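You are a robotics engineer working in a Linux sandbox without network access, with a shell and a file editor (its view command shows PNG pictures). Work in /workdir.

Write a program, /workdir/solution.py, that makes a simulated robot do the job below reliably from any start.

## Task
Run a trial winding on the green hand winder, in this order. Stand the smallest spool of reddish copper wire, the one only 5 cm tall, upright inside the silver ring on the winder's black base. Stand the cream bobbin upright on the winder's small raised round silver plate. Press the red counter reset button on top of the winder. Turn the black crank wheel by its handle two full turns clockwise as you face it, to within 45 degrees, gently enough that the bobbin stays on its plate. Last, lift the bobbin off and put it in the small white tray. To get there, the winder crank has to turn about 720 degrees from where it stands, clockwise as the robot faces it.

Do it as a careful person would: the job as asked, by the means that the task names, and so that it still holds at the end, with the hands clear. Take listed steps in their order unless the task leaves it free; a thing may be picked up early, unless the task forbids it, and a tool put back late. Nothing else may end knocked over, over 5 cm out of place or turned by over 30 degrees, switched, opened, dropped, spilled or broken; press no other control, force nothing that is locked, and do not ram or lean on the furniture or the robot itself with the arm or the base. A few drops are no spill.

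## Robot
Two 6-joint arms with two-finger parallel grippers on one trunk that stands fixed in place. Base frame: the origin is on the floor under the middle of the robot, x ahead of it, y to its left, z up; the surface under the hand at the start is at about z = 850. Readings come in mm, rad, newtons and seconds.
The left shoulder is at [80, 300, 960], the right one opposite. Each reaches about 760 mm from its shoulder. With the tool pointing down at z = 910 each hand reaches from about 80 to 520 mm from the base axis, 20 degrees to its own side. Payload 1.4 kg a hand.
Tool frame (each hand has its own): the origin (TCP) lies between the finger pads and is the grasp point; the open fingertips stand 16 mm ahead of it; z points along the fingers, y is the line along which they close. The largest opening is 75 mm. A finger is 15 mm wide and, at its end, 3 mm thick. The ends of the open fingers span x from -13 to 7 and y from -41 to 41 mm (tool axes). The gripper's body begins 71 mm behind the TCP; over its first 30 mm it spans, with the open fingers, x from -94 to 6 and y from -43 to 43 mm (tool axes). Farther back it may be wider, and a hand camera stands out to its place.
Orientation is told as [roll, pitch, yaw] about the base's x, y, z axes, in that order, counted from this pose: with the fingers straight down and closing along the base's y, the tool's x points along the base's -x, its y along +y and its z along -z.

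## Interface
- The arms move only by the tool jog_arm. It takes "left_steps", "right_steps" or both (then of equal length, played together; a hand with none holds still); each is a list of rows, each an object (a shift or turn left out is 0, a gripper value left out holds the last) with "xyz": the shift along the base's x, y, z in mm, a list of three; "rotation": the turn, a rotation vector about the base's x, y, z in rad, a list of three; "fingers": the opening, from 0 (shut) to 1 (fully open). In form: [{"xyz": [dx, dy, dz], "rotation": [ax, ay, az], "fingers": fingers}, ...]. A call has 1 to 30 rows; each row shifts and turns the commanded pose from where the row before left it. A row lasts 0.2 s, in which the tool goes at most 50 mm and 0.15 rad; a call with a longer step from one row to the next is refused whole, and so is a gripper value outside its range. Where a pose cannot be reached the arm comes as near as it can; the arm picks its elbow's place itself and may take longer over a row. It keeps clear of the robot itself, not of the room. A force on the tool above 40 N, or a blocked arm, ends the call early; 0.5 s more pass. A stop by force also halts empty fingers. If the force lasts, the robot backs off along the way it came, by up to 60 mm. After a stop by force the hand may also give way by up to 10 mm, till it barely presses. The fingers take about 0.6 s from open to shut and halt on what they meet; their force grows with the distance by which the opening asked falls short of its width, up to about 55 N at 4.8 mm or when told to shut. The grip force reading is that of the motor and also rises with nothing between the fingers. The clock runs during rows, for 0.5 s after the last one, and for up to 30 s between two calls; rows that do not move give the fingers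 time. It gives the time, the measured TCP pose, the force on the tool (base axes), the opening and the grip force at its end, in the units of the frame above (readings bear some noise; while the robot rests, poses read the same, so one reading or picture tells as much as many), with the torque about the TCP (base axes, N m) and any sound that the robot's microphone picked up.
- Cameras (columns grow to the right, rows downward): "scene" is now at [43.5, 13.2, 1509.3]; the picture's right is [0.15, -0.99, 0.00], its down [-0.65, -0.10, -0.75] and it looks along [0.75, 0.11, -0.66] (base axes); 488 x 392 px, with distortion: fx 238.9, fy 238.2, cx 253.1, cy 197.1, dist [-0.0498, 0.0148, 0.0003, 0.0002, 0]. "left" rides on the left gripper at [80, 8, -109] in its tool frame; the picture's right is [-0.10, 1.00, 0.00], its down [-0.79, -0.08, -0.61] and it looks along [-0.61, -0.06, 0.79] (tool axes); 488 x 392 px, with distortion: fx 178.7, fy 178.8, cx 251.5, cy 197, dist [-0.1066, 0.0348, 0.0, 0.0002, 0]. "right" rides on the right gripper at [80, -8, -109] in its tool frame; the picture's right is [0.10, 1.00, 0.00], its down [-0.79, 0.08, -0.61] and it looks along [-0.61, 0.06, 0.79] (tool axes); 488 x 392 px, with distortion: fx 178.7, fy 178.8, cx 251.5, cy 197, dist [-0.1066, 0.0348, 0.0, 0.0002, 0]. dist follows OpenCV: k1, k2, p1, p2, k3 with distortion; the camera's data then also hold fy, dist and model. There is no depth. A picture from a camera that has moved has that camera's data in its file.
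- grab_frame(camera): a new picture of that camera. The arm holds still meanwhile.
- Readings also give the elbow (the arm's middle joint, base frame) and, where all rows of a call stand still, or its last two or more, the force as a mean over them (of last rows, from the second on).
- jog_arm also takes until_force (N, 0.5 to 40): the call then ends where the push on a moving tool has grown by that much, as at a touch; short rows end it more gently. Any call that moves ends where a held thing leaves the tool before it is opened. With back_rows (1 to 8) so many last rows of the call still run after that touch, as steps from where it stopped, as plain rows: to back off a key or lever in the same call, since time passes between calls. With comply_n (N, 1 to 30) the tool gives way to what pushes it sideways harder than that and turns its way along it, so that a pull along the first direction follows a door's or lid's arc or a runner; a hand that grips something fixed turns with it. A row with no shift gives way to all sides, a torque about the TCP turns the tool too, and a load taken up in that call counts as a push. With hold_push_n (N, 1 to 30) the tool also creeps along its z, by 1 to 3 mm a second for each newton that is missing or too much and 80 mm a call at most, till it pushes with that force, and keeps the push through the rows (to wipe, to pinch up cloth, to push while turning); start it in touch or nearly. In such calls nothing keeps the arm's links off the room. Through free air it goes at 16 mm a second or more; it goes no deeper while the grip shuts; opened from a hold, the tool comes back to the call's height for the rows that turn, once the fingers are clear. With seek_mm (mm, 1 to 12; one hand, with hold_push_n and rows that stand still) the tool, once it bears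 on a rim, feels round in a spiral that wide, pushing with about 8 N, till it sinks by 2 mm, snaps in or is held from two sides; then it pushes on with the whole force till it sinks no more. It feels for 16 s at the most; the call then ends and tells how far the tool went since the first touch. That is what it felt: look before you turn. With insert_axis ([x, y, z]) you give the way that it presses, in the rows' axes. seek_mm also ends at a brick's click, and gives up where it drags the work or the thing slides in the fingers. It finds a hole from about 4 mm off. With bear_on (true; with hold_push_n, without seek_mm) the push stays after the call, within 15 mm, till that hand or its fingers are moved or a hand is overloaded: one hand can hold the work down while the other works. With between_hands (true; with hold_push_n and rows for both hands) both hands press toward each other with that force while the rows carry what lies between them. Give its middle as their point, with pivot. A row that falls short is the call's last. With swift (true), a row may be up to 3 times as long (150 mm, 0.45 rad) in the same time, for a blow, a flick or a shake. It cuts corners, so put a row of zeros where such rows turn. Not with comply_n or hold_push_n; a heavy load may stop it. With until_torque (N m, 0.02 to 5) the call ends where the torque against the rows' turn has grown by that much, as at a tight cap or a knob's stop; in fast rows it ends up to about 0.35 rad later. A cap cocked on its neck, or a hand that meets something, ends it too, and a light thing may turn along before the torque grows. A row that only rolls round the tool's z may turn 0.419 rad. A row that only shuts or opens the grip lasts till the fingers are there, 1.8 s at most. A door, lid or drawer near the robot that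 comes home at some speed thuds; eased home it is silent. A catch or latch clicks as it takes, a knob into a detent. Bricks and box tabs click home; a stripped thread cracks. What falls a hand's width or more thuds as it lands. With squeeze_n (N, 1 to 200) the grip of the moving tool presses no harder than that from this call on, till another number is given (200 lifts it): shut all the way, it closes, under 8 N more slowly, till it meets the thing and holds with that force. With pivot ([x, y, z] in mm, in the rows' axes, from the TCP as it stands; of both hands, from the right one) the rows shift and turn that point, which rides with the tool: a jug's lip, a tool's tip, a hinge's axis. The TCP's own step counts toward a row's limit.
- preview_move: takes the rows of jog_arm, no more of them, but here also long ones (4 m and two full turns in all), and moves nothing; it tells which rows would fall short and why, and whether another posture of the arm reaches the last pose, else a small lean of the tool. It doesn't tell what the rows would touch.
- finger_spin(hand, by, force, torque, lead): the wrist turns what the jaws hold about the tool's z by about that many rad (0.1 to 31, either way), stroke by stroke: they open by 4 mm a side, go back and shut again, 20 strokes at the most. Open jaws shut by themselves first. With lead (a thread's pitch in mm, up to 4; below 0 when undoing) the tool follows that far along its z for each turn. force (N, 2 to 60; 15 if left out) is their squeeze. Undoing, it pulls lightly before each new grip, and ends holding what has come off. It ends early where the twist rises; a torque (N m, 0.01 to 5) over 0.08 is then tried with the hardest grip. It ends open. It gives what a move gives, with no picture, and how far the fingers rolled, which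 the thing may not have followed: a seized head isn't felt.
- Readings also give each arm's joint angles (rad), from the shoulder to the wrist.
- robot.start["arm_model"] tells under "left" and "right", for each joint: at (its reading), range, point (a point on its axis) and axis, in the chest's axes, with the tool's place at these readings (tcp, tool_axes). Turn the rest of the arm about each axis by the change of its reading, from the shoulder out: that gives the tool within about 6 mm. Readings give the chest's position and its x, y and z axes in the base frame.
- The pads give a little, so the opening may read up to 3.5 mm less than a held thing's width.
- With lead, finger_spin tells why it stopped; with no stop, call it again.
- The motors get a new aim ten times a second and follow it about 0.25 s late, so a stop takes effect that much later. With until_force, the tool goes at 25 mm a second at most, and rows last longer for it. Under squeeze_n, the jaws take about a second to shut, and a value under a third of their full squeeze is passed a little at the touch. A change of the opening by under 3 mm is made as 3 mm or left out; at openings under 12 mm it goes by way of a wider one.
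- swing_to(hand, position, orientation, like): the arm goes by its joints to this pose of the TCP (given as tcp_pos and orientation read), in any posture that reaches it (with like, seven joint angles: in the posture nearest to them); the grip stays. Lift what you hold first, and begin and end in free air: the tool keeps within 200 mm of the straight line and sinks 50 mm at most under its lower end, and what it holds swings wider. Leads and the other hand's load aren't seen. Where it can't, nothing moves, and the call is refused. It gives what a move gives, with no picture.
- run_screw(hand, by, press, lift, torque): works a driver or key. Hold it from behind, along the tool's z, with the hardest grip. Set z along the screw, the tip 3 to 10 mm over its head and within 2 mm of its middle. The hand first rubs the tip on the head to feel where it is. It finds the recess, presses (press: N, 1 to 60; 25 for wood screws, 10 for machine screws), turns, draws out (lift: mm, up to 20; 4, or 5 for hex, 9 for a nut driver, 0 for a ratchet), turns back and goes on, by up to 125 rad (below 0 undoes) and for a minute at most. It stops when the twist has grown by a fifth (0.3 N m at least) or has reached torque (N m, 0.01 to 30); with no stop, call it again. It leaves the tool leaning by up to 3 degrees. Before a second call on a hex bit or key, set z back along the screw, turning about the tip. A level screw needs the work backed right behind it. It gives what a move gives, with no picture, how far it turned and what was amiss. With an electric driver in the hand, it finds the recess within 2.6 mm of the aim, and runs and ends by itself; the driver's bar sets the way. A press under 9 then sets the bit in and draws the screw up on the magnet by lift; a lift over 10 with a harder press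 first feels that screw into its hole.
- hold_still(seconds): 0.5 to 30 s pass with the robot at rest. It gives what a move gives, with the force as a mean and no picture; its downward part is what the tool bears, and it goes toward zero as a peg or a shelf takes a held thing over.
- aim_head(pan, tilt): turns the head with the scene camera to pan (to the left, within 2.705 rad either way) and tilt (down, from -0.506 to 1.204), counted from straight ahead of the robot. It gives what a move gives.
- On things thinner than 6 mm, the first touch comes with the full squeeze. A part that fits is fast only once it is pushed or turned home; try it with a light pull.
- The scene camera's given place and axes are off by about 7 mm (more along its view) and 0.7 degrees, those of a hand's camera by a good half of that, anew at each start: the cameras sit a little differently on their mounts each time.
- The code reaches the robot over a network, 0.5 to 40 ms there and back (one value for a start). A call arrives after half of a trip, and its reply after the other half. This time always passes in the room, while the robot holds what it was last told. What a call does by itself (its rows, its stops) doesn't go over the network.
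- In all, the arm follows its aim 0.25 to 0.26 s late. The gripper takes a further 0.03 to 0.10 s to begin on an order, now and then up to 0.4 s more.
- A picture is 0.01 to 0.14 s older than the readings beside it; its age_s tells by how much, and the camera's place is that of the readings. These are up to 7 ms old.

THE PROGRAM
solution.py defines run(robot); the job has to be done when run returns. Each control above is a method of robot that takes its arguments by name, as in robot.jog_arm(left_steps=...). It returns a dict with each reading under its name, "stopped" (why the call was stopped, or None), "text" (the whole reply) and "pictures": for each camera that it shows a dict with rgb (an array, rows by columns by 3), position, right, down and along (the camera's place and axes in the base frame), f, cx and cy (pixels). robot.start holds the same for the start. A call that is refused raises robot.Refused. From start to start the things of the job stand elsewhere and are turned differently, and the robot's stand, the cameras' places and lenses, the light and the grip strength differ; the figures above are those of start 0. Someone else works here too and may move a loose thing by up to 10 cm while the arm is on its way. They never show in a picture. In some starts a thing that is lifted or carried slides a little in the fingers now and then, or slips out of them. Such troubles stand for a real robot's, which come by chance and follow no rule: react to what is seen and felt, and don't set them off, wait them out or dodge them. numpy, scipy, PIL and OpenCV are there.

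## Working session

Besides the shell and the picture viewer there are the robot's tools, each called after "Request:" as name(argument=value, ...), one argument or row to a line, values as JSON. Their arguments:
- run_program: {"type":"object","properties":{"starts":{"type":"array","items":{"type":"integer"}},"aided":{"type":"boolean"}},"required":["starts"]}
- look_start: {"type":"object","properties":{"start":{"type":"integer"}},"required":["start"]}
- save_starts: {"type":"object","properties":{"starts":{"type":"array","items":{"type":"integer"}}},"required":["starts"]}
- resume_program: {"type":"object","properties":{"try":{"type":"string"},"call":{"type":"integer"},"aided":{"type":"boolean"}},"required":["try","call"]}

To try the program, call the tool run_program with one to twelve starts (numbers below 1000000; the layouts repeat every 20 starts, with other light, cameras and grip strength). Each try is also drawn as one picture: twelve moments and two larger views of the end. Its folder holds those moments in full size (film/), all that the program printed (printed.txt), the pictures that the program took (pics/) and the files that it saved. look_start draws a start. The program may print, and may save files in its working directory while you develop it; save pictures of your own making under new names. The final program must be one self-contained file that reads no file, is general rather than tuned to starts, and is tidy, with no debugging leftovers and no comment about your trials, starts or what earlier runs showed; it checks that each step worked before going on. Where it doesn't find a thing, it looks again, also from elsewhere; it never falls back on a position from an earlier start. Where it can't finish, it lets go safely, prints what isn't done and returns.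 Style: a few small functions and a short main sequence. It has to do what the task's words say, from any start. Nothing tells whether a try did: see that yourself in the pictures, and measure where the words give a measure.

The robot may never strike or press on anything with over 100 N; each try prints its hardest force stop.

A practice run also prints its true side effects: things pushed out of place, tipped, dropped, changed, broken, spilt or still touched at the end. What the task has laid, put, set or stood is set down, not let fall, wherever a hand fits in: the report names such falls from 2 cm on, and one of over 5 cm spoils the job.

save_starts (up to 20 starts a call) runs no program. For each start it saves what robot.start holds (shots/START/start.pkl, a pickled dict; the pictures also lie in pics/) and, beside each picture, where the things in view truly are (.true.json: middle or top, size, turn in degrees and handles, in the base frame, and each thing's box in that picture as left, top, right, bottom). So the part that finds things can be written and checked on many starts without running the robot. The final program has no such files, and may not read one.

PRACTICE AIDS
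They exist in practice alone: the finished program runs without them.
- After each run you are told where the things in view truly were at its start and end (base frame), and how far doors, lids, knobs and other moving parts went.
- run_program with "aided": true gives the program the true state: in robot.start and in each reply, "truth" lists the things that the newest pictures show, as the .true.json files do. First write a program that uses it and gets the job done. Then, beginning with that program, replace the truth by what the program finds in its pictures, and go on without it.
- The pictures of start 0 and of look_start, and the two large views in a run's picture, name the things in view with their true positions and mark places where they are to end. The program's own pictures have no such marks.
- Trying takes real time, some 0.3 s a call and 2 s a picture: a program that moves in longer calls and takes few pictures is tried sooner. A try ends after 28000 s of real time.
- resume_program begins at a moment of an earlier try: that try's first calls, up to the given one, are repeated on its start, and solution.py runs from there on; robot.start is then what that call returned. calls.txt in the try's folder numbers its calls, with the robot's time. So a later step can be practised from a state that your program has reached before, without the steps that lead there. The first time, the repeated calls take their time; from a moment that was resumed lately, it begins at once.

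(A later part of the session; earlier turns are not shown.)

```bash
cd /workdir; wc -l src/*.py; cat dev/build.sh; cat src/10_head.py src/50_arm.py src/60_plan.py
```

```text
   50 src/10_head.py
  112 src/20_models.py
  198 src/30_view.py
  135 src/40_find.py
  256 src/50_arm.py
  153 src/60_plan.py
  173 src/70_cell.py
  131 src/75_carry.py
  164 src/80_winder.py
   79 src/90_main.py
 1451 total
#!/bin/bash
cd /workdir; cat src/[1-9]*.py "$@" > solution.py; python3 -m py_compile solution.py && wc -l solution.py
"""Run a trial winding on the green hand winder.

Things are found by fitting the outlines of simple solid models to the pictures. The head camera
gives the layout; a hand's own camera guides each grasp and set-down, because the arms' readings
are a few degrees off. Lengths are in mm, poses are 4 x 4 matrices in the base frame.
"""
import copy
import itertools

import cv2
import numpy as np
from scipy.ndimage import gaussian_filter1d, map_coordinates
from scipy.spatial import ConvexHull
from scipy.spatial.transform import Rotation

X, Y, Z = np.eye(3)
BENCH = 850.0


# ---------------------------------------------------------------- poses

def pose(place=(0, 0, 0), turn=(0, 0, 0)):
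    """The pose with this place and this rotation vector (degrees)."""
    result = np.eye(4)
    result[:3, :3] = Rotation.from_rotvec(np.radians(np.asarray(turn, float))).as_matrix()
    result[:3, 3] = place
    return result


def apply(frame, points):
    return np.asarray(points, float) @ frame[:3, :3].T + frame[:3, 3]


def inverse(frame):
    return np.linalg.inv(frame)


def turn_of(frame):
    return np.degrees(Rotation.from_matrix(frame[:3, :3]).as_rotvec())


def heading(vector):
    """Degrees from x to the vector, as seen from above."""
    return np.degrees(np.arctan2(vector[1], vector[0]))


def unit(vectors):
    return vectors / np.maximum(np.linalg.norm(vectors, axis=-1, keepdims=True), 1e-9)


# ---------------------------------------------------------------- arms

FULL_GAP, EMPTY_GAP = 75.0, 25.0
FINGERTIPS = np.array([(7.5, -38.5, 15.5), (7.5, 38.5, 15.5)])
PINCH = {"spool": np.array([-10, 0, -4]), "bobbin": np.array([-7, 0, -1])}   # where the pads meet a flange
FINGERS_DOWN = pose(turn=180 * Y)
TURNING = [0, 1, 3, 4, 5, 6]
JOINT_PLAY = np.array([3, 11, 8, 7, 3, 2]) / 1000       # rad by which a moving joint trails its aim
JOINT_GIVE = np.array([0, 9, 18, 72, 72, 72]) / 1e6     # rad by which a joint yields to 1 N mm
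JOINT_PACE = np.array([6, 5, 6, 10, 10, 14]) / 100      # rad a row; faster joints trail more
JOINT_DOUBT = np.radians([0.5, 0.5, 0.7, 2.0, 2.0, 2.0])  # likely error of a joint's reading


class Trouble(Exception):
    """A step did not go as it should."""


def aimed(place, yaw, tilt):
    """A tool pose with level jaws whose fingers lean by tilt from straight down toward yaw."""
    return pose(place, yaw * Z) @ pose(turn=-tilt * Y) @ FINGERS_DOWN


def between(start, end, step):
    """Poses from start (left out) to end, at most step mm and a matching turn apart."""
    shift, turn = (end - start)[:3, 3], turn_of(end @ inverse(start))
    count = int(max(np.linalg.norm(shift) / step, np.linalg.norm(turn) / (0.2 * step))) + 1
    return [pose(start[:3, 3] + share * shift, share * turn) @ pose(turn=turn_of(start))
            for share in np.arange(1, count + 1) / count]


def difference(frame, origin):
    """Shift (mm) and rotation vector (rad) from origin to frame."""
    return np.r_[(frame - origin)[:3, 3], np.radians(turn_of(frame @ inverse(origin)))]


def stepped(frame, step):
    """The pose after a shift (mm) and a turn (rad) about its own origin."""
    result = pose(turn=np.degrees(step[3:])) @ frame
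    result[:3, 3] = frame[:3, 3] + step[:3]
    return result


class Arm:
    """One arm. Its poses are true ones: the readings, corrected by what its camera has seen."""

    def __init__(self, robot, side):
        self.robot, self.side = robot, side
        self.outward = 1 if side == "left" else -1
        model, chest = robot.start["arm_model"][side], pose(robot.start["chest position"])
        chest[:3, :3] = np.array(robot.start["chest axes"]).T
        self.zero, self.limits = np.array(model["at"])[TURNING], np.array(model["range"])[TURNING]
        self.points = apply(chest, model["point"])[TURNING]
        self.axes = unit(np.array(model["axis"])[TURNING] @ chest[:3, :3].T)
        self.home = pose(apply(chest, model["tcp"]))
        self.home[:3, :3] = Rotation.from_matrix(chest[:3, :3] @ np.array(model["tool_axes"]).T).as_matrix()
        self.bias, self.offset, self.trend = np.zeros(6), np.zeros(3), np.zeros(6)
        self.mount, self.load, self.calibrated, self.clicked, self.bumps = None, None, False, False, 0
        self.read(robot.start)
        self.command = self.reading

    def chain(self, joints):
        """The tool's pose, and a point and the direction of each joint's axis."""
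        frame, points, axes = np.eye(4), [], []
        for point, axis, turn in zip(self.points, self.axes, joints - self.zero):
            points.append(apply(frame, point))
            axes.append(frame[:3, :3] @ axis)
            swing = np.eye(4)
            swing[:3, :3] = cv2.Rodrigues(axis * turn)[0]
            swing[:3, 3] = point - swing[:3, :3] @ point
            frame = frame @ swing
        return frame @ self.home, np.array(points), np.array(axes)

    def invert(self, target, joints):
        """Joint angles near the given ones for a pose of the chain, or None."""
        stretched = 0
        for _ in range(25):
            frame, points, axes = self.chain(joints)
            error = difference(target, frame) * [1, 1, 1, 200, 200, 200]
            if np.abs(error).max() < 0.02:
                return joints
            slope = np.c_[np.cross(axes, frame[:3, 3] - points), 200 * axes]
            change = np.linalg.solve(slope @ slope.T + 4 * np.eye(6), slope @ error)
            joints = joints + change / max(1.0, np.abs(change).max() / 0.4)
            stretched += joints[2] < 0.3
            joints[2] = max(joints[2], 0.3)
            if stretched > 3:
                break
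        return None

    def solve(self, target):
        """The joint readings at which the tool is truly at target, and the angle (rad) that they have to spare."""
        yaw = self.outward * np.radians(self.bearing(target[:3, 3]))
        joints = self.invert(pose(-self.offset) @ target, np.array([-yaw, 0.6, 1.4, 0, np.pi / 2, 0]))
        if joints is None:
            return None, -np.inf
        joints = joints - self.bias
        room = np.minimum(joints - self.limits[:, 0], self.limits[:, 1] - joints)
        return joints, min(3 * (room.min() - 0.02), joints[2] - 0.45, 2.7 - joints[2])

    def bearing(self, place):
        """Yaw in degrees from the shoulder to a place."""
        return heading(place - self.points[0])

    def read(self, reply):
        read = {key[len(self.side) + 1:]: value for key, value in reply.items() if key.startswith(self.side)}
        self.reading = pose(read["tcp_pos"], np.degrees(Rotation.from_euler("xyz", read["orientation"]).as_rotvec()))
        self.reading = self.reading @ FINGERS_DOWN
        self.gap, self.force = read["finger_gap"], np.array(read["force"])
        self.clicked |= "click" in str(reply.get("heard"))
        joints = np.array(read["joint angles"])[TURNING]
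        exact = self.invert(self.reading, joints)
        self.joints = joints if exact is None else exact
        return reply

    @property
    def tool(self):
        return pose(self.offset) @ self.chain(self.joints + self.bias)[0]

    @property
    def lead(self):
        """How far the commanded pose lies beyond the one reached: the soft arm pushes in proportion."""
        return difference(self.command, self.reading)

    @property
    def weight(self):
        return WEIGHTS[self.load[0]] if self.load else 0.0

    def bearing_up(self, joints):
        """The joint angles to command so that the load's weight pulls the arm down to the given ones."""
        tool, points, axes = self.chain(joints)
        return joints + JOINT_GIVE * (np.cross(tool[:3, 3] - points, self.weight * Z) * axes).sum(1)

    @property
    def sag(self):
        """The lead that it takes to carry the load."""
        return difference(self.chain(self.bearing_up(self.joints))[0], self.reading)

    def jog(self, steps, **options):
        """Send steps (shift and turn), a row each; gives why the call stopped early, or None."""
        for first in range(0, len(steps), 30):
            rows = [{"xyz": step[:3].tolist(), "rotation": step[3:].tolist()} for step in steps[first:first + 30]]
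            reply = self.read(self.robot.jog_arm(**{self.side + "_steps": rows}, **options))
            if reply["stopped"]:
                self.command, self.trend = self.reading, np.zeros(6)
                return reply["stopped"]
            for step in steps[first:first + 30]:
                self.command = stepped(self.command, step)
        return None

    def relax(self, lead):
        """Stop pushing: take the command back till it leads the hand by no more than it did in free air."""
        path = [self.command] + between(self.command, stepped(self.reading, lead), 15)
        self.jog([difference(b, a) for a, b in zip(path, path[1:])])

    def follow(self, path, **options):
        """Go through the poses, a row each. A joint that turns back is first given its play."""
        mark, before, steps = self.joints, self.joints, []
        last = self.chain(self.bearing_up(self.joints) + self.trend * JOINT_PLAY)[0]
        for target in path:
            joints, spare = self.solve(target)
            if spare < -0.1:
                raise Trouble(f"the {self.side} hand can't reach {target[:3, 3].round()}")
            moved = np.abs(joints - mark) > JOINT_PLAY / 3
            self.trend, mark = np.where(moved, np.sign(joints - mark), self.trend), np.where(moved, joints, mark)
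            aim = self.chain(self.bearing_up(joints) + self.trend * JOINT_PLAY)[0]
            step = difference(aim, last)
            count = 1 + int(max(np.linalg.norm(step[:3]) / 48, np.linalg.norm(step[3:]) / 0.14,
                                *np.abs(joints - before) / JOINT_PACE))
            steps += [step / count] * count
            last, before = aim, joints
        return self.jog(steps, **options)

    def move(self, *targets, step=20):
        """Go straight from pose to pose. A stop is trouble, unless a load's sag was taken for a block at the end."""
        ends = (self.tool,) + targets
        stopped = self.follow([frame for a, b in zip(ends, targets) for frame in between(a, b, step)])
        short = np.linalg.norm((targets[-1] - self.tool)[:3, 3])
        if stopped and not ("blocked" in stopped and short < 2 * self.sag[2]):
            self.bumps += "left the tool" not in stopped
            raise Trouble(stopped)

    def settle(self, target, across, up, step=6):
        """Move to target, and take out what the joints' friction leaves till the hand is within so many mm."""
        for _ in range(5):
            if (np.abs(difference(target, self.tool)) < [across, across, up] + [0.025 + across / 100] * 3).all():
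                return
            self.move(target, step=step)

    def grip(self, gap, **options):
        self.read(self.robot.jog_arm(**{self.side + "_steps": [{"fingers": min(gap / FULL_GAP, 1.0)}]}, **options))

    def links(self):
        """The arm as it hides things from the head camera."""
        _, points, _ = self.chain(self.joints)
        spine = [points[1], points[2], points[3], apply(self.tool, (-44, 0, -75))]
        return [([rod("hidden", a, b, 55, 8) for a, b in zip(spine, spine[1:])], np.eye(4)),
                ([rod("hidden", (0, 0, -118), (100, 0, -112), 22, 8)], self.tool)] + self.in_view()

    def in_view(self):
        """The hand and its load, as they hide things from its own camera."""
        held = [(MODELS[self.load[0]], self.tool @ self.load[1])] if self.load else []
        return [(hand_model(self.gap), self.tool)] + held

    def picture(self):
        self.read(self.robot.hold_still(seconds=0.5))
        view = View(self.robot.grab_frame(camera=self.side)["pictures"][self.side])
        if self.mount is None:
            self.mount = inverse(self.reading) @ view.pose
        view.pose = self.tool @ self.mount
        return view

    def look(self, layout, search=14, doubt=0.6):
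        """Take a picture and correct the tool's pose by where the winder shows in it."""
        view = self.picture()
        view.learn(bodies(layout) + self.in_view())
        _, points, axes = self.chain(self.joints + self.bias)
        joints = np.c_[np.cross(points + self.offset, axes), axes]
        free = doubt * np.vstack([JOINT_DOUBT[:, None] * joints, np.diag([8, 8, 4, 0, 0, 0])[:3]])
        motion, view.score, length = fit(view, bodies(layout, "winder"),
                                         bodies(layout, but=["winder"]) + self.in_view(), free, search)
        if view.score < 0.25 or length < 150:
            view.score = 0.0
            return view
        true = inverse(motion) @ self.tool
        for _ in range(2):
            error = difference(true, self.tool)
            amounts = np.linalg.pinv(free.T) @ np.r_[error[:3] - np.cross(error[3:], true[:3, 3]), error[3:]]
            self.bias += doubt * JOINT_DOUBT * amounts[:6]
            self.offset += doubt * np.array([8, 8, 4]) * amounts[6:]
        view.pose = self.tool @ self.mount
        return view

    def check_mount(self):
        """Set the camera's place on the hand by the open fingertips; tells whether they showed against the wall."""
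        view = self.picture()
        view.pose = self.mount
        rays = view.rays([fingertip(view, guess) for guess in view.project(FINGERTIPS)])
        across = np.eye(3) - rays[:, :, None] * rays[:, None, :]
        eye = np.linalg.solve(across.sum(0), np.einsum("nij,nj->i", across, FINGERTIPS))
        miss = np.einsum("nij,nj->ni", across, FINGERTIPS - eye)
        if np.linalg.norm(eye - view.eye) > 25 or np.linalg.norm(miss) > 2:
            return False
        self.mount = pose(eye - view.eye) @ self.mount
        return True


def fingertip(view, guess):
    """The pixel of the dark finger's point near guess; the fingers point up in a hand's picture."""
    column, row = np.round(guess).astype(int) - [14, 16]
    patch = cv2.resize(view.image[row:row + 33, column:column + 29, 0], None, fx=4, fy=4)
    dark = patch < (np.percentile(patch, 3) + np.median(patch[:24])) / 2
    labels = cv2.connectedComponents(dark.astype(np.uint8))[1]
    rows, columns = np.nonzero(labels == np.bincount(labels[-1][dark[-1]], minlength=1).argmax())
    return (np.array([columns[rows < rows.min() + 6].mean(), rows.min()]) + 0.5) / 4 - 0.5 + [column, row]


# ---------------------------------------------------------------- planning

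def hand_balls(arm, gap, load):
    """Balls (x, y, z, radius) that fill the hand, its camera and its load, in the tool frame."""
    finger = [(5, 2, 13, 3), (-10, 2, 10, 3), (3, 4, -8, 5), (-18, 4, -8, 5), (2, 7, -28, 8), (-30, 7, -30, 8),
              (2, 13, -52, 12), (3, 15, -68, 13), (-50, 12, -54, 12), (-84, 13, -65, 13)]
    balls = [(x, side * (y + gap / 2), z, r) for x, y, z, r in finger for side in (-1, 1)]
    balls += [(x, y, -86, 16) for x in (-80, -40, -2) for y in (-30, 0, 30)]
    balls += [(-44, 0, -130, 32), (-44, 0, -170, 34), (-85, 0, -160, 36), (-44, 0, -240, 42)]
    balls += [(x, 0, -118, 9) for x in (0, 20, 40, 60)] + [(83, 8 * arm.outward, -112, 18)]
    if load:
        name, grasp = load
        rim = [(24 * np.cos(a), 24 * np.sin(a), z) for a in np.arange(12) * np.pi / 6 for z in (3, HEIGHTS[name] - 3)]
        balls += [(*point, 4) for point in apply(grasp, rim)]
    return np.array(balls, float)


def clearances(arm, tools, obstacles, gap, load=None):
    """For each tool pose, the least room between the hand and the obstacles."""
    balls = hand_balls(arm, gap, load)
    centres = np.array([apply(tool, balls[:, :3]) for tool in tools])
    room = centres[..., 2] - BENCH
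    for parts, frame in obstacles:
        local = apply(inverse(frame), centres)
        for part in parts:
            room = np.minimum(room, part.distance(local))
    return (room - balls[:, 3]).min(1)


def backed(tool, up, back):
    """The pose raised, and drawn back level from where the fingers point."""
    return pose(up * Z - back * unit(np.cross(tool[:3, 1], Z))) @ tool


def way_out(tool):
    """The poses by which the open fingers leave a thing: first up, then up and back."""
    return [pose(35 * Z) @ tool, pose(55 * Z - 50 * tool[:3, 2] * [1, 1, 0]) @ tool]


def plan_way(arm, layout, goal, margin):
    """The corners of a short, low way to goal that keeps the margin as well as it can, and the room at goal."""
    start, obstacles = arm.tool, bodies(layout)
    ends = clearances(arm, [start, goal], obstacles, arm.gap, arm.load)
    lowest, bound, best = min(start[2, 3], goal[2, 3]), np.inf, None
    ways = itertools.product([0, 10, 20, 30, *range(40, 301, 20)], (0, 40, 90), (0, 40, 90, 140))
    for cost, rise, first, second in sorted((2 * rise + a + b, rise, a, b) for rise, a, b in ways):
        if cost >= bound:
            break
        corners = [backed(end, max(0, lowest + rise - end[2, 3]), back)
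                   for end, back in ((start, first), (goal, second))] + [goal]
        path = [frame for a, b in zip([start] + corners, corners) for frame in between(a, b, 20)]
        places = np.array([frame[:3, 3] for frame in path])
        wanted = np.min([room - 2 + 0.3 * np.linalg.norm(places - end[:3, 3], axis=1)
                         for room, end in zip(ends, (start, goal))], axis=0)
        room = clearances(arm, path, obstacles, arm.gap, arm.load)
        cost += np.sum(np.maximum(np.minimum(wanted, margin) - room, 0) ** 2)
        if (cost < bound and (room > np.minimum(wanted, 6)).all()
                and all(arm.solve(frame)[1] > 0 for frame in corners + path[::2])):
            bound, best = cost, corners
    if best is None:
        raise Trouble(f"the {arm.side} hand finds no free way to {goal[:3, 3].round()}")
    return best, ends[1]


def travel(arm, layout, goal, margin=30):
    """Go to goal round everything; before a narrow place, correct the hand's pose by a look."""
    corners, room = plan_way(arm, layout, goal, margin + 15 * arm.bumps)
    if room < 25 and arm.calibrated and np.linalg.norm((goal - corners[1])[:3, 3]) > 30:
        arm.move(*corners[:2])
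        arm.look(layout)
        corners = corners[1:]
    arm.move(*corners)


def feasible(arm, tools, obstacles, margin, gap=FULL_GAP, spare=0.3):
    """Whether the empty hand is clear of the obstacles, and within easy reach, at all these poses."""
    return (clearances(arm, tools, obstacles, gap).min() > margin
            and all(arm.solve(tool)[1] > spare for tool in tools))


def strain(arm, tool, obstacles, bound):
    """The cost of coming down to a pose, which grows as room and reach get scarce; infinite beyond bound."""
    tools = [tool] + way_out(tool)
    room = clearances(arm, tools, obstacles, FULL_GAP).min()
    cost = 3 * max(0, 9 - room)
    if room < 3 or cost >= bound:
        return np.inf
    spare = min(arm.solve(tool)[1] for tool in tools)
    cost += 60 * max(0, 0.3 - spare)
    return cost if spare > 0.05 and cost < bound else np.inf


def turns(arm, place, widest):
    """Yaws from which a hand might come at a place, the most natural first."""
    return [arm.bearing(place) + turn for turn in sorted(range(-widest, widest + 1, 8), key=abs)]


def grasp_poses(arm, name, frame, tilt):
    """Tool poses that pinch the rim of the flange that is, or is to become, the upper one."""
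    centre, axis, top = middle(name, frame), frame[:3, 2], (HEIGHTS[name] / 2 - 2.5) * Z
    if lean(frame) < 45:
        ways = [(np.degrees(np.cross(Z, axis)), yaw, tilt) for yaw in turns(arm, centre, 72)]
    else:
        ways = [(90 * unit(np.cross(Z, end)), heading(way * end) + roll, way * tilt)
                for roll, way, end in itertools.product((0, -14, 14), (1, -1), (axis, -axis))]
    return [pose(centre, turn) @ aimed(top, yaw, tilt) @ pose(-PINCH[name]) for turn, yaw, tilt in ways]


def standing(name, tool, frame):
    """The thing's pose in the tool frame, with its axis toward the flange in the fingers."""
    grasp = inverse(tool) @ frame
    flipped = grasp @ pose(HEIGHTS[name] * Z, 180 * X)
    return max(grasp, flipped, key=lambda way: np.linalg.norm(way[:3, 3]))


def set_down_pose(grasp, spot, yaw, tilt):
    """The tool pose at which the load's rim touches down so that it settles with its middle on spot."""
    tool = aimed((0, 0, 0), yaw, tilt)
    load = tool @ grasp
    down = unit(load[:3, 2] * load[2, 2] - Z)
    return pose(spot - load[:3, 3] - FLANGE_RADIUS * (down - unit(down * [1, 1, 0]))) @ tool


def plan_set_down(arm, layout, name, grasp, spot, bound):
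    """The easiest set-down, which leaves the load nearly upright: its cost, and (lean, yaw, tilt) or None."""
    level, best = 90 - np.degrees(np.arctan2(-grasp[2, 2], -grasp[0, 2])), None
    for extra in sorted(range(-33, 34, 3), key=abs):
        for rank, yaw in enumerate(turns(arm, spot, 56 if level > 10 else 104)):
            cost = abs(extra) + rank / 3
            if cost < bound:
                tool = set_down_pose(grasp, spot, yaw, level + extra)
                cost += strain(arm, tool, bodies(layout, but=[name]), bound - cost)
            if cost < bound:
                bound, best = cost, (abs(extra), yaw, level + extra)
    return bound, best


def plan_grasp(arm, layout, name, spot, bound):
    """The easiest grasp from which a thing can be set down on spot: its cost, and the tool pose or None."""
    best = None
    for tilt in sorted(range(22, 119, 3), key=lambda tilt: abs(tilt - 61)):
        cheapest, grasp = bound, None
        for rank, tool in enumerate(grasp_poses(arm, name, layout[name], tilt)):
            cost = rank / 3 + strain(arm, tool, bodies(layout, but=[name]), cheapest - rank / 3)
            if cost < cheapest:
                cheapest, grasp = cost, tool
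        if grasp is not None:
            cost, plan = plan_set_down(arm, layout, name, standing(name, grasp, layout[name]), spot, bound - cheapest)
            if plan:
                bound, best = cheapest + cost, grasp
    return bound, best
```

```bash
cd /workdir; cat src/70_cell.py src/75_carry.py
```

```text
# ---------------------------------------------------------------- looking round

SEEN = 0.3      # the share of an outline that counts as seeing a thing
FOUND = {"spool": 0.3, "bobbin": 0.45, "tray": 0.45}     # the same, where it might be anywhere
GAZES = [(-0.1, 0.85), (0.3, 0.7), (-0.5, 0.75), (0.0, 1.1)]     # the head's pan and tilt
CLOSE_VIEWS = [(50, 105, 38), (90, 115, 56), (85, 90, 68), (110, 85, 78), (20, 190, 25)]    # back, up, tilt


def rest_pose(arm):
    return aimed((330, 490 * arm.outward, 1020), 35 * arm.outward, 20)


def is_parked(arm):
    return np.linalg.norm((rest_pose(arm) - arm.tool)[:3, 3]) < 50


class Cell:
    """The robot, and where it last saw the things on the bench."""

    def __init__(self, robot):
        self.robot, self.layout = robot, {}
        self.arms = [Arm(robot, "right"), Arm(robot, "left")]
        self.placed, self.unsure, self.done = set(), set(), set()
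        self.crank, self.crank_end = 0.0, None

    def holder(self, name):
        return next((arm for arm in self.arms if arm.load and arm.load[0] == name), None)

    def park(self, arm):
        """Take a hand aside, out of the other's way and of the head camera's view."""
        if is_parked(arm):
            return
        if self.layout:
            travel(arm, self.layout, rest_pose(arm), margin=40)
        else:
            arm.move(pose(100 * Z) @ arm.tool, rest_pose(arm))

    def ready(self, arm):
        """Make room for an arm and, at its first use, measure its errors in front of the winder."""
        for other in self.arms:
            if other is not arm:
                self.park(other)
        for place in ((-200, -130 + 110 * arm.outward, 225), (-240, -130 + 170 * arm.outward, 260),
                      (-170, -130 + 60 * arm.outward, 240)):
            if not arm.calibrated:
                spot, aim = apply(self.layout["winder"], [place, (60, -140, 0)])
                yaw = (heading(aim - spot) + arm.bearing(spot)) / 2
                travel(arm, self.layout, aimed(spot + 40 * Z, yaw, 74), margin=45)
                if arm.check_mount():
                    arm.move(aimed(spot, yaw, 58))
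                    arm.look(self.layout, search=44, doubt=1.5)
                    arm.calibrated = arm.look(self.layout).score > SEEN
        if not arm.calibrated:
            raise Trouble(f"the {arm.side} hand's camera doesn't find its fingertips and the winder")

    def head_view(self, gaze):
        """A head picture whose pose is corrected by the winder; None if that doesn't show."""
        self.robot.aim_head(pan=gaze[0], tilt=gaze[1])
        self.robot.hold_still(seconds=0.5)
        view = View(self.robot.grab_frame(camera="scene")["pictures"]["scene"])
        if not self.layout:
            frame = find_winder(view)
            if frame is None:
                return None
            self.layout.update(winder=frame, bench=frame, handle=frame, button=frame)
        view.hiding = [body for arm in self.arms for body in arm.links()]
        view.learn(bodies(self.layout) + view.hiding)
        motion, score, _ = fit(view, bodies(self.layout, "winder"), bodies(self.layout, but=["winder"]) + view.hiding,
                               freedoms(view.eye, 6, 0.7), 6)
        view.pose = inverse(motion) @ view.pose
        return view if score > 0.25 else None

    def hand_view(self, arm):
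        view = arm.look(self.layout)
        view.hiding = arm.in_view()
        return view

    def close_views(self, name):
        """Views by the hands' cameras of the place where a thing was last seen."""
        centre = middle(name, self.layout[name])
        for (back, up, tilt), arm in itertools.product(CLOSE_VIEWS, self.arms):
            tools = [backed(aimed(centre, yaw, tilt), up, back) for yaw in turns(arm, centre, 24)]
            tool = next((tool for tool in tools if feasible(arm, [tool], bodies(self.layout), 25, spare=0.2)), None)
            if tool is not None and not arm.load:
                self.ready(arm)
                travel(arm, self.layout, tool, margin=40)
                yield self.hand_view(arm)

    def views(self, names):
        """Views in which to look for things: the head's in several directions, then the hands'."""
        for gaze in GAZES:
            yield self.head_view(gaze)
        for name in names & set(self.layout):
            yield from self.close_views(name)
        for arm, shift in itertools.product(self.arms if self.layout else [], (0, 200)):
            self.ready(arm)
            spot = np.array([400, (300 - shift) * arm.outward, 1120])
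            travel(arm, self.layout, aimed(spot, arm.bearing(spot), 15))
            yield self.hand_view(arm)

    def locate(self, view, name, within):
        """Look for a loose thing where it was, then within a distance of there; tells whether it shows."""
        known, score = self.layout.get(name), 0.0
        if known is not None:
            frame, score = confirm(view, self.layout, name, known)
        if score < FOUND[name] + 0.1:
            frame, score = find(view, self.layout, name, within)
        if score < FOUND[name]:
            return False
        if known is None or np.linalg.norm(middle(name, frame) - middle(name, known)) > 12:
            self.layout[name] = frame
            if lean(frame) > 45:
                self.unsure.add(name)
        return True

    def survey(self):
        """With the hands out of the way, find the loose things that are neither held nor seen to be placed."""
        missing = {name for name in HEIGHTS if name not in self.placed and not self.holder(name)}
        for arm in self.arms:
            self.park(arm)
        for within in (300, np.inf):
            for view in self.views(missing):
                missing -= {name for name in HEIGHTS if name in missing and view and self.locate(view, name, within)}
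                if not missing:
                    return
        raise Trouble("can't find the " + (" and the ".join(sorted(missing)) if self.layout else "winder"))

    def glance(self):
        """Note loose things that have been moved, as far as the arms let the head camera see them."""
        view = self.head_view(GAZES[0])
        for name in HEIGHTS:
            if view and name not in self.placed and in_sight(view, self.layout, name):
                self.locate(view, name, 150)

    def inspect(self, name):
        """Settle from close by where a thing is, and whether it stands, leans or lies."""
        for view in self.close_views(name):
            frame, score = find(view, self.layout, name, 100)
            leaning, loose, length = refit(view, self.layout, name, frame, view.hiding, 8, 12, 14)
            if loose > score + 0.07 and length > 60:
                frame, score = leaning, loose
            if score > max(FOUND[name], 0.4):
                self.layout[name] = frame
                self.unsure.discard(name)
                return
        raise Trouble(f"can't see how the {name} stands")

    def see(self, arm, name):
        """Measure a thing with the hand's camera; gives its shift from where it was thought to be."""
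        view = self.hand_view(arm)
        frame, score, length = refit(view, self.layout, name, self.layout[name], view.hiding, (9, 9, 5), (2, 2, 6), 14)
        if score < SEEN or length < 60:
            self.placed.discard(name)
            self.unsure.add(name)
            self.locate(view, name, 150)
            raise Trouble(f"the {name} is not where it was")
        shift, self.layout[name] = middle(name, frame) - middle(name, self.layout[name]), frame
        return shift

    def see_load(self, arm):
        """Measure how the load sits in the fingers: it may have slid, or swung about the pads."""
        name, grasp = arm.load
        view, best = arm.look(self.layout), SEEN
        if arm.gap < EMPTY_GAP:
            raise Trouble(f"the {name} has slipped out")
        for swing in (0, -30, 30, -60, 60):
            if best < 0.45:
                guess = arm.tool @ pose(PINCH[name], swing * Y) @ pose(-PINCH[name]) @ grasp
                frame, score, _ = refit(view, self.layout, name, guess, arm.in_view()[:1], 7, 14, 14)
                if score > best + 0.1 * bool(swing):
                    best, arm.load = score, (name, inverse(arm.tool) @ frame)


# ---------------------------------------------------------------- carrying

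SQUEEZE = {"spool": 30, "bobbin": 12}
SLACK = {"ring": 9, "plate": 1.5, "tray": 5, "bench": 9}    # mm by which a load may be off as it goes down


def seat(layout, name, where):
    """Where the middle of a thing's underside belongs; on the bench, that is a free spot in easy reach."""
    if where == "tray":
        return apply(layout["tray"], TRAY_FLOOR * Z)
    if where != "bench":
        return apply(layout["winder"], RING if where == "ring" else PLATE)
    spots = np.array([(x, y, BENCH) for x in (430, 470, 510) for y in range(-320, 161, 40)], float)
    room = np.min([part.distance(apply(inverse(frame), spots + 20 * Z))
                   for parts, frame in bodies(layout, but=[name, "bench"]) for part in parts], axis=0)
    return spots[np.argmax(np.minimum(room, 110) - 0.1 * np.abs(spots[:, 1] + 60))]


def is_seated(layout, name, where):
    if where == "tray":
        return (np.abs(apply(inverse(layout["tray"]), middle(name, layout[name]))) < [50, 35, 45]).all()
    offset = middle(name, layout[name]) - seat(layout, name, where) - HEIGHTS[name] / 2 * Z
    return lean(layout[name]) < 4 and np.linalg.norm(offset[:2]) < (22 if where == "ring" else 8) and abs(offset[2]) < 5


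def choose_grasp(cell, name, where):
    """The better hand and its grasp, for the seat or else for a halt on the bench."""
    for halt in (where, "bench"):
        bound, best = 50, None
        for arm in cell.arms:
            effort = 4 * (not arm.calibrated) + min(5 * arm.bumps, 15)
            cost, tool = plan_grasp(arm, cell.layout, name, seat(cell.layout, name, halt), bound - effort)
            if tool is not None:
                bound, best = cost + effort, (arm, tool)
        if best:
            return best
    raise Trouble(f"no hand can take the {name}")


def approach(cell, name, where):
    """Bring a hand near a thing, till all is seen to stay put; gives the arm and its grasp."""
    layout = cell.layout
    for _ in range(5):
        if name in cell.unsure:
            cell.inspect(name)
        arm, tool = choose_grasp(cell, name, where)
        calibrated, before = arm.calibrated, dict(layout)
        cell.ready(arm)
        if calibrated:
            travel(arm, layout, way_out(tool)[-1])
            cell.glance()
            if all(layout[thing] is before[thing] for thing in before):
                return arm, tool
    raise Trouble(f"the things round the {name} don't stay put")


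def pick(cell, name, where):
    """Take a thing by the rim of its upper flange and lift it; gives the arm that holds it."""
    arm, tool = approach(cell, name, where)
    for height in (22, 0, 0):
        shift = cell.see(arm, name)
        if np.linalg.norm(shift) > 20:
            raise Trouble(f"the {name} has moved")
        tool = pose(shift) @ tool
        arm.settle(pose(height * Z) @ tool, 2.5, 4)
    arm.grip(0, squeeze_n=SQUEEZE[name])
    if not 45 < arm.gap < 60:
        raise Trouble(f"the fingers missed the {name}")
    arm.load = name, standing(name, arm.tool, cell.layout.pop(name))
    tool = arm.tool
    arm.jog([arm.sag / 4] * 4)
    arm.settle(pose(35 * Z) @ tool, 15, 15, step=8)
    return arm


def bring(cell, arm, where):
    """Carry the load till it hangs just over its seat, or over the bench if this hold can't reach that.

    Gives the seat, and the tool pose at which the load touches down on it.
    """
    layout, name, plan = cell.layout, arm.load[0], None
    cell.see_load(arm)
    for height in (35, 15, 12):
        if plan is None or abs(lean(arm.tool @ arm.load[1]) - plan[0]) > 8:
            _, plan = plan_set_down(arm, layout, name, arm.load[1], seat(layout, name, where), np.inf)
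        if plan is None and where == "bench":
            raise Trouble(f"the {name} can't be set down from this hold")
        if plan is None:
            return bring(cell, arm, "bench")
        tool = set_down_pose(arm.load[1], seat(layout, name, where), *plan[1:])
        if height > 20:
            travel(arm, layout, pose(height * Z) @ tool)
            if where == "tray":
                cell.see(arm, "tray")
        else:
            arm.settle(pose(height * Z) @ tool, SLACK[where], 5 + 1.5 * SLACK[where])
        cell.see_load(arm)
    spot = seat(layout, name, where)
    return spot, set_down_pose(arm.load[1], spot, *plan[1:])


def set_down(cell, arm, where):
    """Lower the load on its seat till it rests, let it go, draw the hand away and see how it stands."""
    spot, tool = bring(cell, arm, where)
    name, free = arm.load[0], arm.lead
    for _ in range(3):
        arm.move(pose(-4 * Z) @ tool, step=3)
        if (arm.tool - tool)[2, 3] < 2:
            break
    arm.relax(free - arm.sag / 2)
    arm.grip(arm.gap + 9)
    arm.load, cell.layout[name] = None, pose(spot)
    arm.grip(FULL_GAP)
    arm.move(*way_out(arm.tool), step=8)
    cell.see(arm, name)


def deliver(cell, name, where):
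    """See to it that a thing stands on its seat."""
    for moves_left in (3, 2, 1, 0):
        if name in cell.unsure:
            cell.inspect(name)
        if not cell.holder(name) and is_seated(cell.layout, name, where):
            cell.placed.add(name)
            return
        if moves_left:
            cell.placed.discard(name)
            set_down(cell, cell.holder(name) or pick(cell, name, where), where)
    raise Trouble(f"the {name} doesn't come to stand on the {where}")
```

```bash
cd /workdir; cat src/80_winder.py src/90_main.py; cat dev/dbg.py
```

```text
# ---------------------------------------------------------------- button and crank

def plan_press(cell):
    """The arm and the pose, as steep as it can reach, at which its shut fingertips touch the button."""
    top = apply(cell.layout["winder"], BUTTON)
    for tilt, arm in itertools.product(range(45, 86, 5), cell.arms[::-1]):
        for yaw in turns(arm, top, 16):
            tool = aimed(top, yaw, tilt) @ pose(-FINGERTIPS.mean(0))
            if feasible(arm, [tool, pose(30 * Z) @ tool], bodies(cell.layout, but=["button"]), 6, gap=0, spare=0.5):
                return arm, tool
    raise Trouble("no hand reaches the button")


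def press_button(cell):
    """Push on the button with the shut fingertips, harder step by step, till it has clicked and is home."""
    arm, tool = plan_press(cell)
    cell.ready(arm)
    arm.grip(0, squeeze_n=20)
    travel(arm, cell.layout, pose(30 * Z) @ tool)
    for height in (12, 10):
        arm.look(cell.layout)
        arm.settle(pose(height * Z) @ tool, 1.5, 6)
    free, arm.clicked, beyond = arm.lead, False, 0
    for _ in range(17):
        beyond += arm.clicked
        stopped = arm.follow(between(arm.tool, pose(-16 * Z) @ tool, 4))
        arm.look(cell.layout)
        slid = np.linalg.norm((arm.tool - tool)[:3, 3] - 4 * tool[:3, 2]) > 10
        if stopped or slid or beyond == 3:
            break
    arm.relax(free)
    if arm.clicked:
        cell.done.add("press")
    arm.move(pose(30 * Z) @ tool, step=8)
    arm.grip(FULL_GAP)
    if "press" not in cell.done:
        raise Trouble("the button didn't click")


STROKE = 60     # degrees that the crank turns in one hold, the hand rolling along with its fixed handle
GRIP_DEPTH = -83


def handle_point(layout, angle):
    """Where the handle is held when the crank stands angle degrees clockwise from three o'clock."""
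    return apply(layout["winder"], HUB + apply(pose(turn=angle * X), (GRIP_DEPTH, -CRANK_RADIUS, 0)))


def crank_pose(layout, angle, roll, tilt):
    turn = pose(turn=turn_of(layout["winder"]))
    return pose(handle_point(layout, angle)) @ turn @ pose(turn=roll * X) @ aimed(-3 * Z, 0, tilt)


def set_crank(layout, angle):
    layout["handle"] = layout["winder"] @ pose(HUB) @ pose(turn=angle * X) @ pose(-HUB)


def nearest_angle(angle, near):
    return near + (angle - near + 180) % 360 - 180


def plan_crank(cell):
    """The arm, its tilt and its roll in mid stroke, with which it can follow the whole circle."""
    obstacles = bodies(cell.layout, but=["handle"])
    for margin, arm, tilt, roll in itertools.product((12, 5), cell.arms[::-1], (48, 44, 40, 52, 36), (0, -10, -20)):
        tools = [crank_pose(cell.layout, angle, arm.outward * roll + way * STROKE / 2, tilt)
                 for angle in range(0, 360, 30) for way in (-1, 0, 1)]
        if feasible(arm, tools, obstacles, margin, gap=30):
            return arm, tilt, arm.outward * roll
    raise Trouble("no hand can follow the crank's handle round")


def read_crank(cell):
    """Measure the crank's angle, near the one counted, from beside the wheel."""
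    arm, layout, doubt = cell.arms[0], cell.layout, 180 if cell.crank_end is None else 96
    hub, axis = apply(layout["winder"], HUB), layout["winder"][:3, 0]
    free = np.vstack([0.15 * np.r_[np.cross(hub, axis), axis], freedoms(hub, 1.5, 0)[:3]])
    cell.ready(arm)
    for spot in (((-60, -200, 160), 70, 62), ((-60, -260, 200), 65, 55), ((-90, -190, 190), 45, 55)):
        travel(arm, layout, layout["winder"] @ aimed(*spot))
        view, found = arm.look(layout), []
        for angle in cell.crank + np.arange(-doubt, doubt, 12):
            set_crank(layout, angle)
            motion, score, length = fit(view, bodies(layout, "handle"), bodies(layout, but=["handle"]) + arm.in_view(),
                                        free, reaches=(6, 4, 2, 1.5))
            found.append((score * min(1.0, length / 70), angle + turn_of(motion) @ axis))
        score, angle = max(found)
        rival = max(other for other, turn in found if abs(nearest_angle(turn, angle) - angle) > 40)
        set_crank(layout, cell.crank)
        if score > max(SEEN, rival + 0.08):
            cell.crank = angle
            set_crank(layout, angle)
            return angle
    raise Trouble("can't see the crank's handle")


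def stroke(cell, arm, goal, roll, tilt):
    """Take the handle, turn it to goal with the hand rolling along from roll, and let it go."""
    layout, free = cell.layout, arm.lead
    arm.grip(0, squeeze_n=35)
    if abs(arm.gap - 2 * HANDLE_RADIUS) > 4:
        raise Trouble("the fingers missed the crank's handle")
    tool = arm.tool
    first = min(cell.crank + np.arange(-30, 31), key=lambda guess: (
        ((handle_point(layout, guess) - tool[:3, 3]) @ tool[:3, 1] / 2) ** 2 + ((guess - cell.crank) / 6) ** 2))
    held, cell.crank = apply(inverse(tool), handle_point(layout, first)), first
    for _ in range(4):
        angles = np.linspace(cell.crank, goal, int(abs(goal - cell.crank) / 4) + 2)[1:]
        stopped = arm.follow([crank_pose(layout, angle, roll + np.clip(angle - first, -STROKE, STROKE), tilt)
                              for angle in angles])
        _, y, z = apply(inverse(layout["winder"]) @ arm.tool, held) - HUB
        cell.crank = nearest_angle(np.degrees(np.arctan2(-z, -y)), cell.crank)
        if stopped or abs(goal - cell.crank) < 10:
            break
    set_crank(layout, cell.crank)
    slipped = arm.gap < 2 * HANDLE_RADIUS - 4
    arm.relax(free)
    arm.grip(42)
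    if stopped or slipped or abs(goal - cell.crank) > 30:
        raise Trouble(stopped or "the crank didn't follow the hand")


def wind(cell, end):
    """Turn the crank to the angle end, stroke by stroke."""
    layout = cell.layout
    arm, tilt, roll = plan_crank(cell)
    cell.ready(arm)
    arm.grip(50)
    tool = crank_pose(layout, cell.crank, 0, tilt)
    travel(arm, layout, backed(tool, 50, 20))
    arm.look(layout)
    arm.settle(pose(20 * Z) @ tool, 3, 6)
    arm.look(layout)
    arm.move(tool, step=8)
    while abs(end - cell.crank) > 12:
        turn = (end - cell.crank) / np.ceil(abs(end - cell.crank) / (STROKE + 5))
        arm.settle(crank_pose(layout, cell.crank, roll - turn / 2, tilt), 3, 4, step=15)
        stroke(cell, arm, cell.crank + turn, roll - turn / 2, tilt)
    arm.move(crank_pose(layout, cell.crank, 0, tilt), step=15)
    arm.move(backed(arm.tool, 50, 20), step=10)
    arm.grip(FULL_GAP)


def check_bobbin(cell):
    """See from beside the wheel that the bobbin is still where it was stood."""
    stood = cell.layout["bobbin"]
    if np.linalg.norm(cell.see(cell.arms[0], "bobbin")) > 16:
        raise Trouble("the bobbin has left its plate")
    cell.layout["bobbin"] = stood


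def turn_crank(cell):
    """Two full turns from where the crank first stood; a later call goes on where this one was cut short."""
    angle = read_crank(cell)
    check_bobbin(cell)
    if cell.crank_end is None:
        cell.crank_end = angle + 720
    if abs(cell.crank_end - angle) > 20:
        wind(cell, cell.crank_end)
        if abs(cell.crank_end - read_crank(cell)) > 20:
            raise Trouble(f"the crank is {cell.crank_end - cell.crank:.0f} degrees short of two turns")
        check_bobbin(cell)


# ---------------------------------------------------------------- the job

ATTEMPTS = 12
STEPS = {"spool": "stand the spool in the ring", "plate": "stand the bobbin on the plate",
         "press": "press the reset button", "crank": "turn the crank twice", "tray": "put the bobbin in the tray"}


def free_hands(cell):
    """After a trouble: note a lost load, stop pushing, open a hand that holds none and draw it out of the work."""
    reply = cell.robot.hold_still(seconds=2)
    for arm in cell.arms:
        arm.read(reply)
        if arm.load and arm.gap < EMPTY_GAP:
            name, grasp = arm.load
            arm.load, cell.layout[name] = None, resting(cell.layout, name, middle(name, arm.tool @ grasp), 0, False)
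            cell.unsure.add(name)
        if arm.lead[2] < -15 and not is_parked(arm):
            arm.relax(np.zeros(6))
        if not arm.load and arm.gap < FULL_GAP - 3:
            arm.grip(FULL_GAP)
        if arm.calibrated and clearances(arm, [arm.tool], bodies(cell.layout), arm.gap, arm.load)[0] < 25:
            arm.move(arm.tool, *(tool for tool in way_out(arm.tool) if arm.solve(tool)[1] > 0), step=8)


def check_spool(cell):
    """Look at the spool once more, from in front of the ring."""
    arm, spot = cell.arms[0], apply(cell.layout["winder"], RING + [-80, 0, 120])
    cell.ready(arm)
    travel(arm, cell.layout, aimed(spot, arm.bearing(spot), 55))
    cell.see(arm, "spool")


def work(cell):
    """Do, in their order, the steps that are still open."""
    cell.survey()
    deliver(cell, "spool", "ring")
    cell.done.add("spool")
    if "crank" not in cell.done:
        deliver(cell, "bobbin", "plate")
        cell.done.add("plate")
        if "press" not in cell.done:
            press_button(cell)
        turn_crank(cell)
        cell.done.add("crank")
    deliver(cell, "bobbin", "tray")
    cell.done.add("tray")
    check_spool(cell)
    deliver(cell, "spool", "ring")


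def let_go(cell):
    """Put down what a hand still holds, and take the hands clear."""
    for arm in cell.arms:
        if arm.load:
            set_down(cell, arm, "bench")
        cell.park(arm)


def persist(cell, action, attempts):
    """Run an action till it ends without trouble; tells whether it did."""
    for attempt in range(attempts):
        try:
            if attempt:
                free_hands(cell)
            action(cell)
            return True
        except Exception as trouble:    # also a refused call: whatever it is, the hands must end safely
            print("Trouble:", trouble)
    return False


def run(robot):
    cell = Cell(robot)
    finished = persist(cell, work, ATTEMPTS)
    persist(cell, let_go, 3)
    if not finished:
        print("Not done:", "; ".join(text for step, text in STEPS.items() if step not in cell.done) or "the last check")
import pickle, os, time
np.set_printoptions(precision=1,suppress=True,linewidth=200)
DBG={'n':0,'truth':{},'t':0,'moves':0}
NAMES={'spool':'copper wire spool','bobbin':'coil bobbin','tray':'counting tray','crank':'winder crank','spindle':'winding spindle','button':'counter reset button'}
def _truth(rep):
    if 'time_s' in rep: DBG['t']=rep['time_s']
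    for t in rep.get('truth') or []:
        if t['name']=='copper wire spool' and t['size'][2]>70: continue
        DBG['truth'][t['name']]=dict(t,n=DBG['n'])
def tr(name):
    t=DBG['truth'].get(NAMES[name])
    return t and {k:t[k] for k in('centre','tilt','now','n') if k in t}
class Spy:
    def __init__(s,r): s.r=r; s.start=r.start; s.Refused=r.Refused; _truth(r.start)
    def __getattr__(s,k):
        f=getattr(s.r,k)
        def g(**kw):
            rep=f(**kw); DBG['n']+=1; _truth(rep); DBG['rep']=rep
            if k=='grab_frame': DBG['pic']=rep['pictures'][kw['camera']]
            if rep.get('stopped'): say('STOP',rep['stopped'][:170])
            for line in rep.get('text','').split('\n'):
                if any(w in line.lower() for w in('sound','heard','click','thud')): say('SOUND',line[:200],repr(rep.get('heard')))
            return rep
        return g
def yt(T):
    y=T[:3,1]; yaw=np.degrees(np.arctan2(-y[0],y[1])); d=np.array([np.cos(np.radians(yaw)),np.sin(np.radians(yaw)),0])
    return np.array([yaw,np.degrees(np.arctan2(T[:3,2]@d,-T[2,2])),np.degrees(np.arcsin(y[2]))])
_LOG=open('log.txt','a')
def say(*a): print('[%d %.0fs]'%(DBG['n'],DBG['t']),*a,file=_LOG,flush=True)
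def rel(name,frame):
    "estimate minus truth, in the winder's frame"
    t=tr(name); c=DBG['truth'].get('winder crank')
    if not t or not c: return ''
    return 'err %s tilt %s (n%d)'%(apply(inverse(DBG['cell'].layout['winder']),middle(name,frame))-(np.array(t['centre'])-[*c['pivot'][:2],850]),t.get('tilt'),t['n'])
def report():
    L=DBG['cell'].layout
    for n in HEIGHTS:
        if n in L: say('   *',n,middle(n,L[n]),'lean %.0f'%lean(L[n]),rel(n,L[n]))
_look=Arm.look
def look(self,layout,*a,**k):
    before=self.tool; v=_look(self,layout,*a,**k); e=difference(self.tool,before)
    say('look',self.side,'%.2f'%v.score,'tool',self.tool[:3,3],yt(self.tool),'corr',e[:3],np.degrees(e[3:]))
    pickle.dump(dict(pic=DBG['pic'],pose=v.pose,before=before,tool=self.tool,mount=self.mount,layout=dict(layout),gap=self.gap,load=self.load,side=self.side,truth=dict(DBG['truth'])),open('look%03d.pkl'%DBG['n'],'wb'))
    return v
Arm.look=look
_mount=Arm.check_mount
def check_mount(self):
    m=self.mount; r=_mount(self); say('mount',self.side,r,(inverse(self.reading)@View(DBG['pic']).pose-self.mount)[:3,3]*-1); return r
Arm.check_mount=check_mount
_move=Arm.move
def move(self,*t,**k):
    _move(self,*t,**k)
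    if DBG.get('moves',1): say('  move',self.side,t[-1][:3,3],'err',(self.tool-t[-1])[:3,3],'F',self.force,'el %.2f'%self.joints[2])
Arm.move=move
_refit=refit
def refit(view,layout,name,*a):
    r=_refit(view,layout,name,*a)
    if a[2]!=(15,15,1): DBG['fit']=r
    return r
_find=find
def find(view,layout,name,within):
    r=_find(view,layout,name,within); say('   find',name,'%.2f'%r[1],r[0] is not None and 'lean %.0f'%lean(r[0])); return r
def _wrap(cls,name,after):
    old=getattr(cls,name)
    def new(self,*a,**k):
        r=None
        try:
            r=old(self,*a,**k); return r
        finally: after(self,r,*a)
    setattr(cls,name,new)
_wrap(Cell,'see',lambda c,r,arm,n:say('   see',n,'%.2f %d'%DBG['fit'][1:],'shift',r,'lean %.1f'%lean(DBG['fit'][0]),rel(n,DBG['fit'][0])))
_wrap(Cell,'see_load',lambda c,r,arm:say('   load',arm.load[0],'%.2f %d'%DBG['fit'][1:],'gap',arm.gap,'top in tool',apply(arm.load[1],(HEIGHTS[arm.load[0]]-2.5)*Z),'lean %.1f'%lean(arm.tool@arm.load[1]),rel(arm.load[0],arm.tool@arm.load[1])))
_wrap(Cell,'locate',lambda c,r,v,n,*w:say('   locate',n,r,*((middle(n,c.layout[n]),'lean %.0f'%lean(c.layout[n]),rel(n,c.layout[n])) if r else ())))
_wrap(Cell,'inspect',lambda c,r,n:say('   inspect',n,n in c.unsure,middle(n,c.layout[n]),'lean %.0f'%lean(c.layout[n]),'head %.0f'%heading(c.layout[n][:,2]),rel(n,c.layout[n])))
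def _head(c,v,gaze):
    say('head',gaze,v is not None)
    pickle.dump(dict(pic=DBG['pic'],pose=v and v.pose,layout=dict(c.layout),arms=[(a.joints,a.bias,a.offset,a.gap,a.load) for a in c.arms],truth=dict(DBG['truth'])),open('head%03d.pkl'%DBG['n'],'wb'))
_wrap(Cell,'head_view',_head)
_stroke=stroke
def stroke(cell,arm,goal,*a):
    angle=cell.crank; _stroke(cell,arm,goal,*a); say('   stroke %.0f -> %.0f: %.0f'%(angle,goal,cell.crank),arm.force)
def true_layout():
    T=DBG['truth']; f=lambda t:pose((*t['centre'][:2],850),(0,0,t['yaw'])); W=pose((*T['winder crank']['pivot'][:2],850))
    return dict(winder=W,handle=W,bench=W,button=W,bobbin=f(T['coil bobbin']),spool=f(T['copper wire spool']),tray=f(T['counting tray']))

def _step(name):
    old=globals()[name]
    def new(cell,*a):
        say('==',name,*[x.side if isinstance(x,Arm) else x for x in a]); r=old(cell,*a)
        if name=='read_crank': say('   crank %.1f'%r,tr('crank'))
        return r
    globals()[name]=new
for _n in('deliver','pick','set_down','press_button','read_crank','wind','check_spool','free_hands','let_go'): _step(_n)
_print=print
def say(*a): _print('[%d %.0fs]'%(DBG['n'],DBG['t']),*a,file=_LOG,flush=True)
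def print(*a): say('!!',*a); _print(*a)
_init=Cell.__init__
def _cinit(self,robot): DBG['cell']=self; _init(self,robot)
Cell.__init__=_cinit
_run=run
def run(robot): _run(Spy(robot))
```

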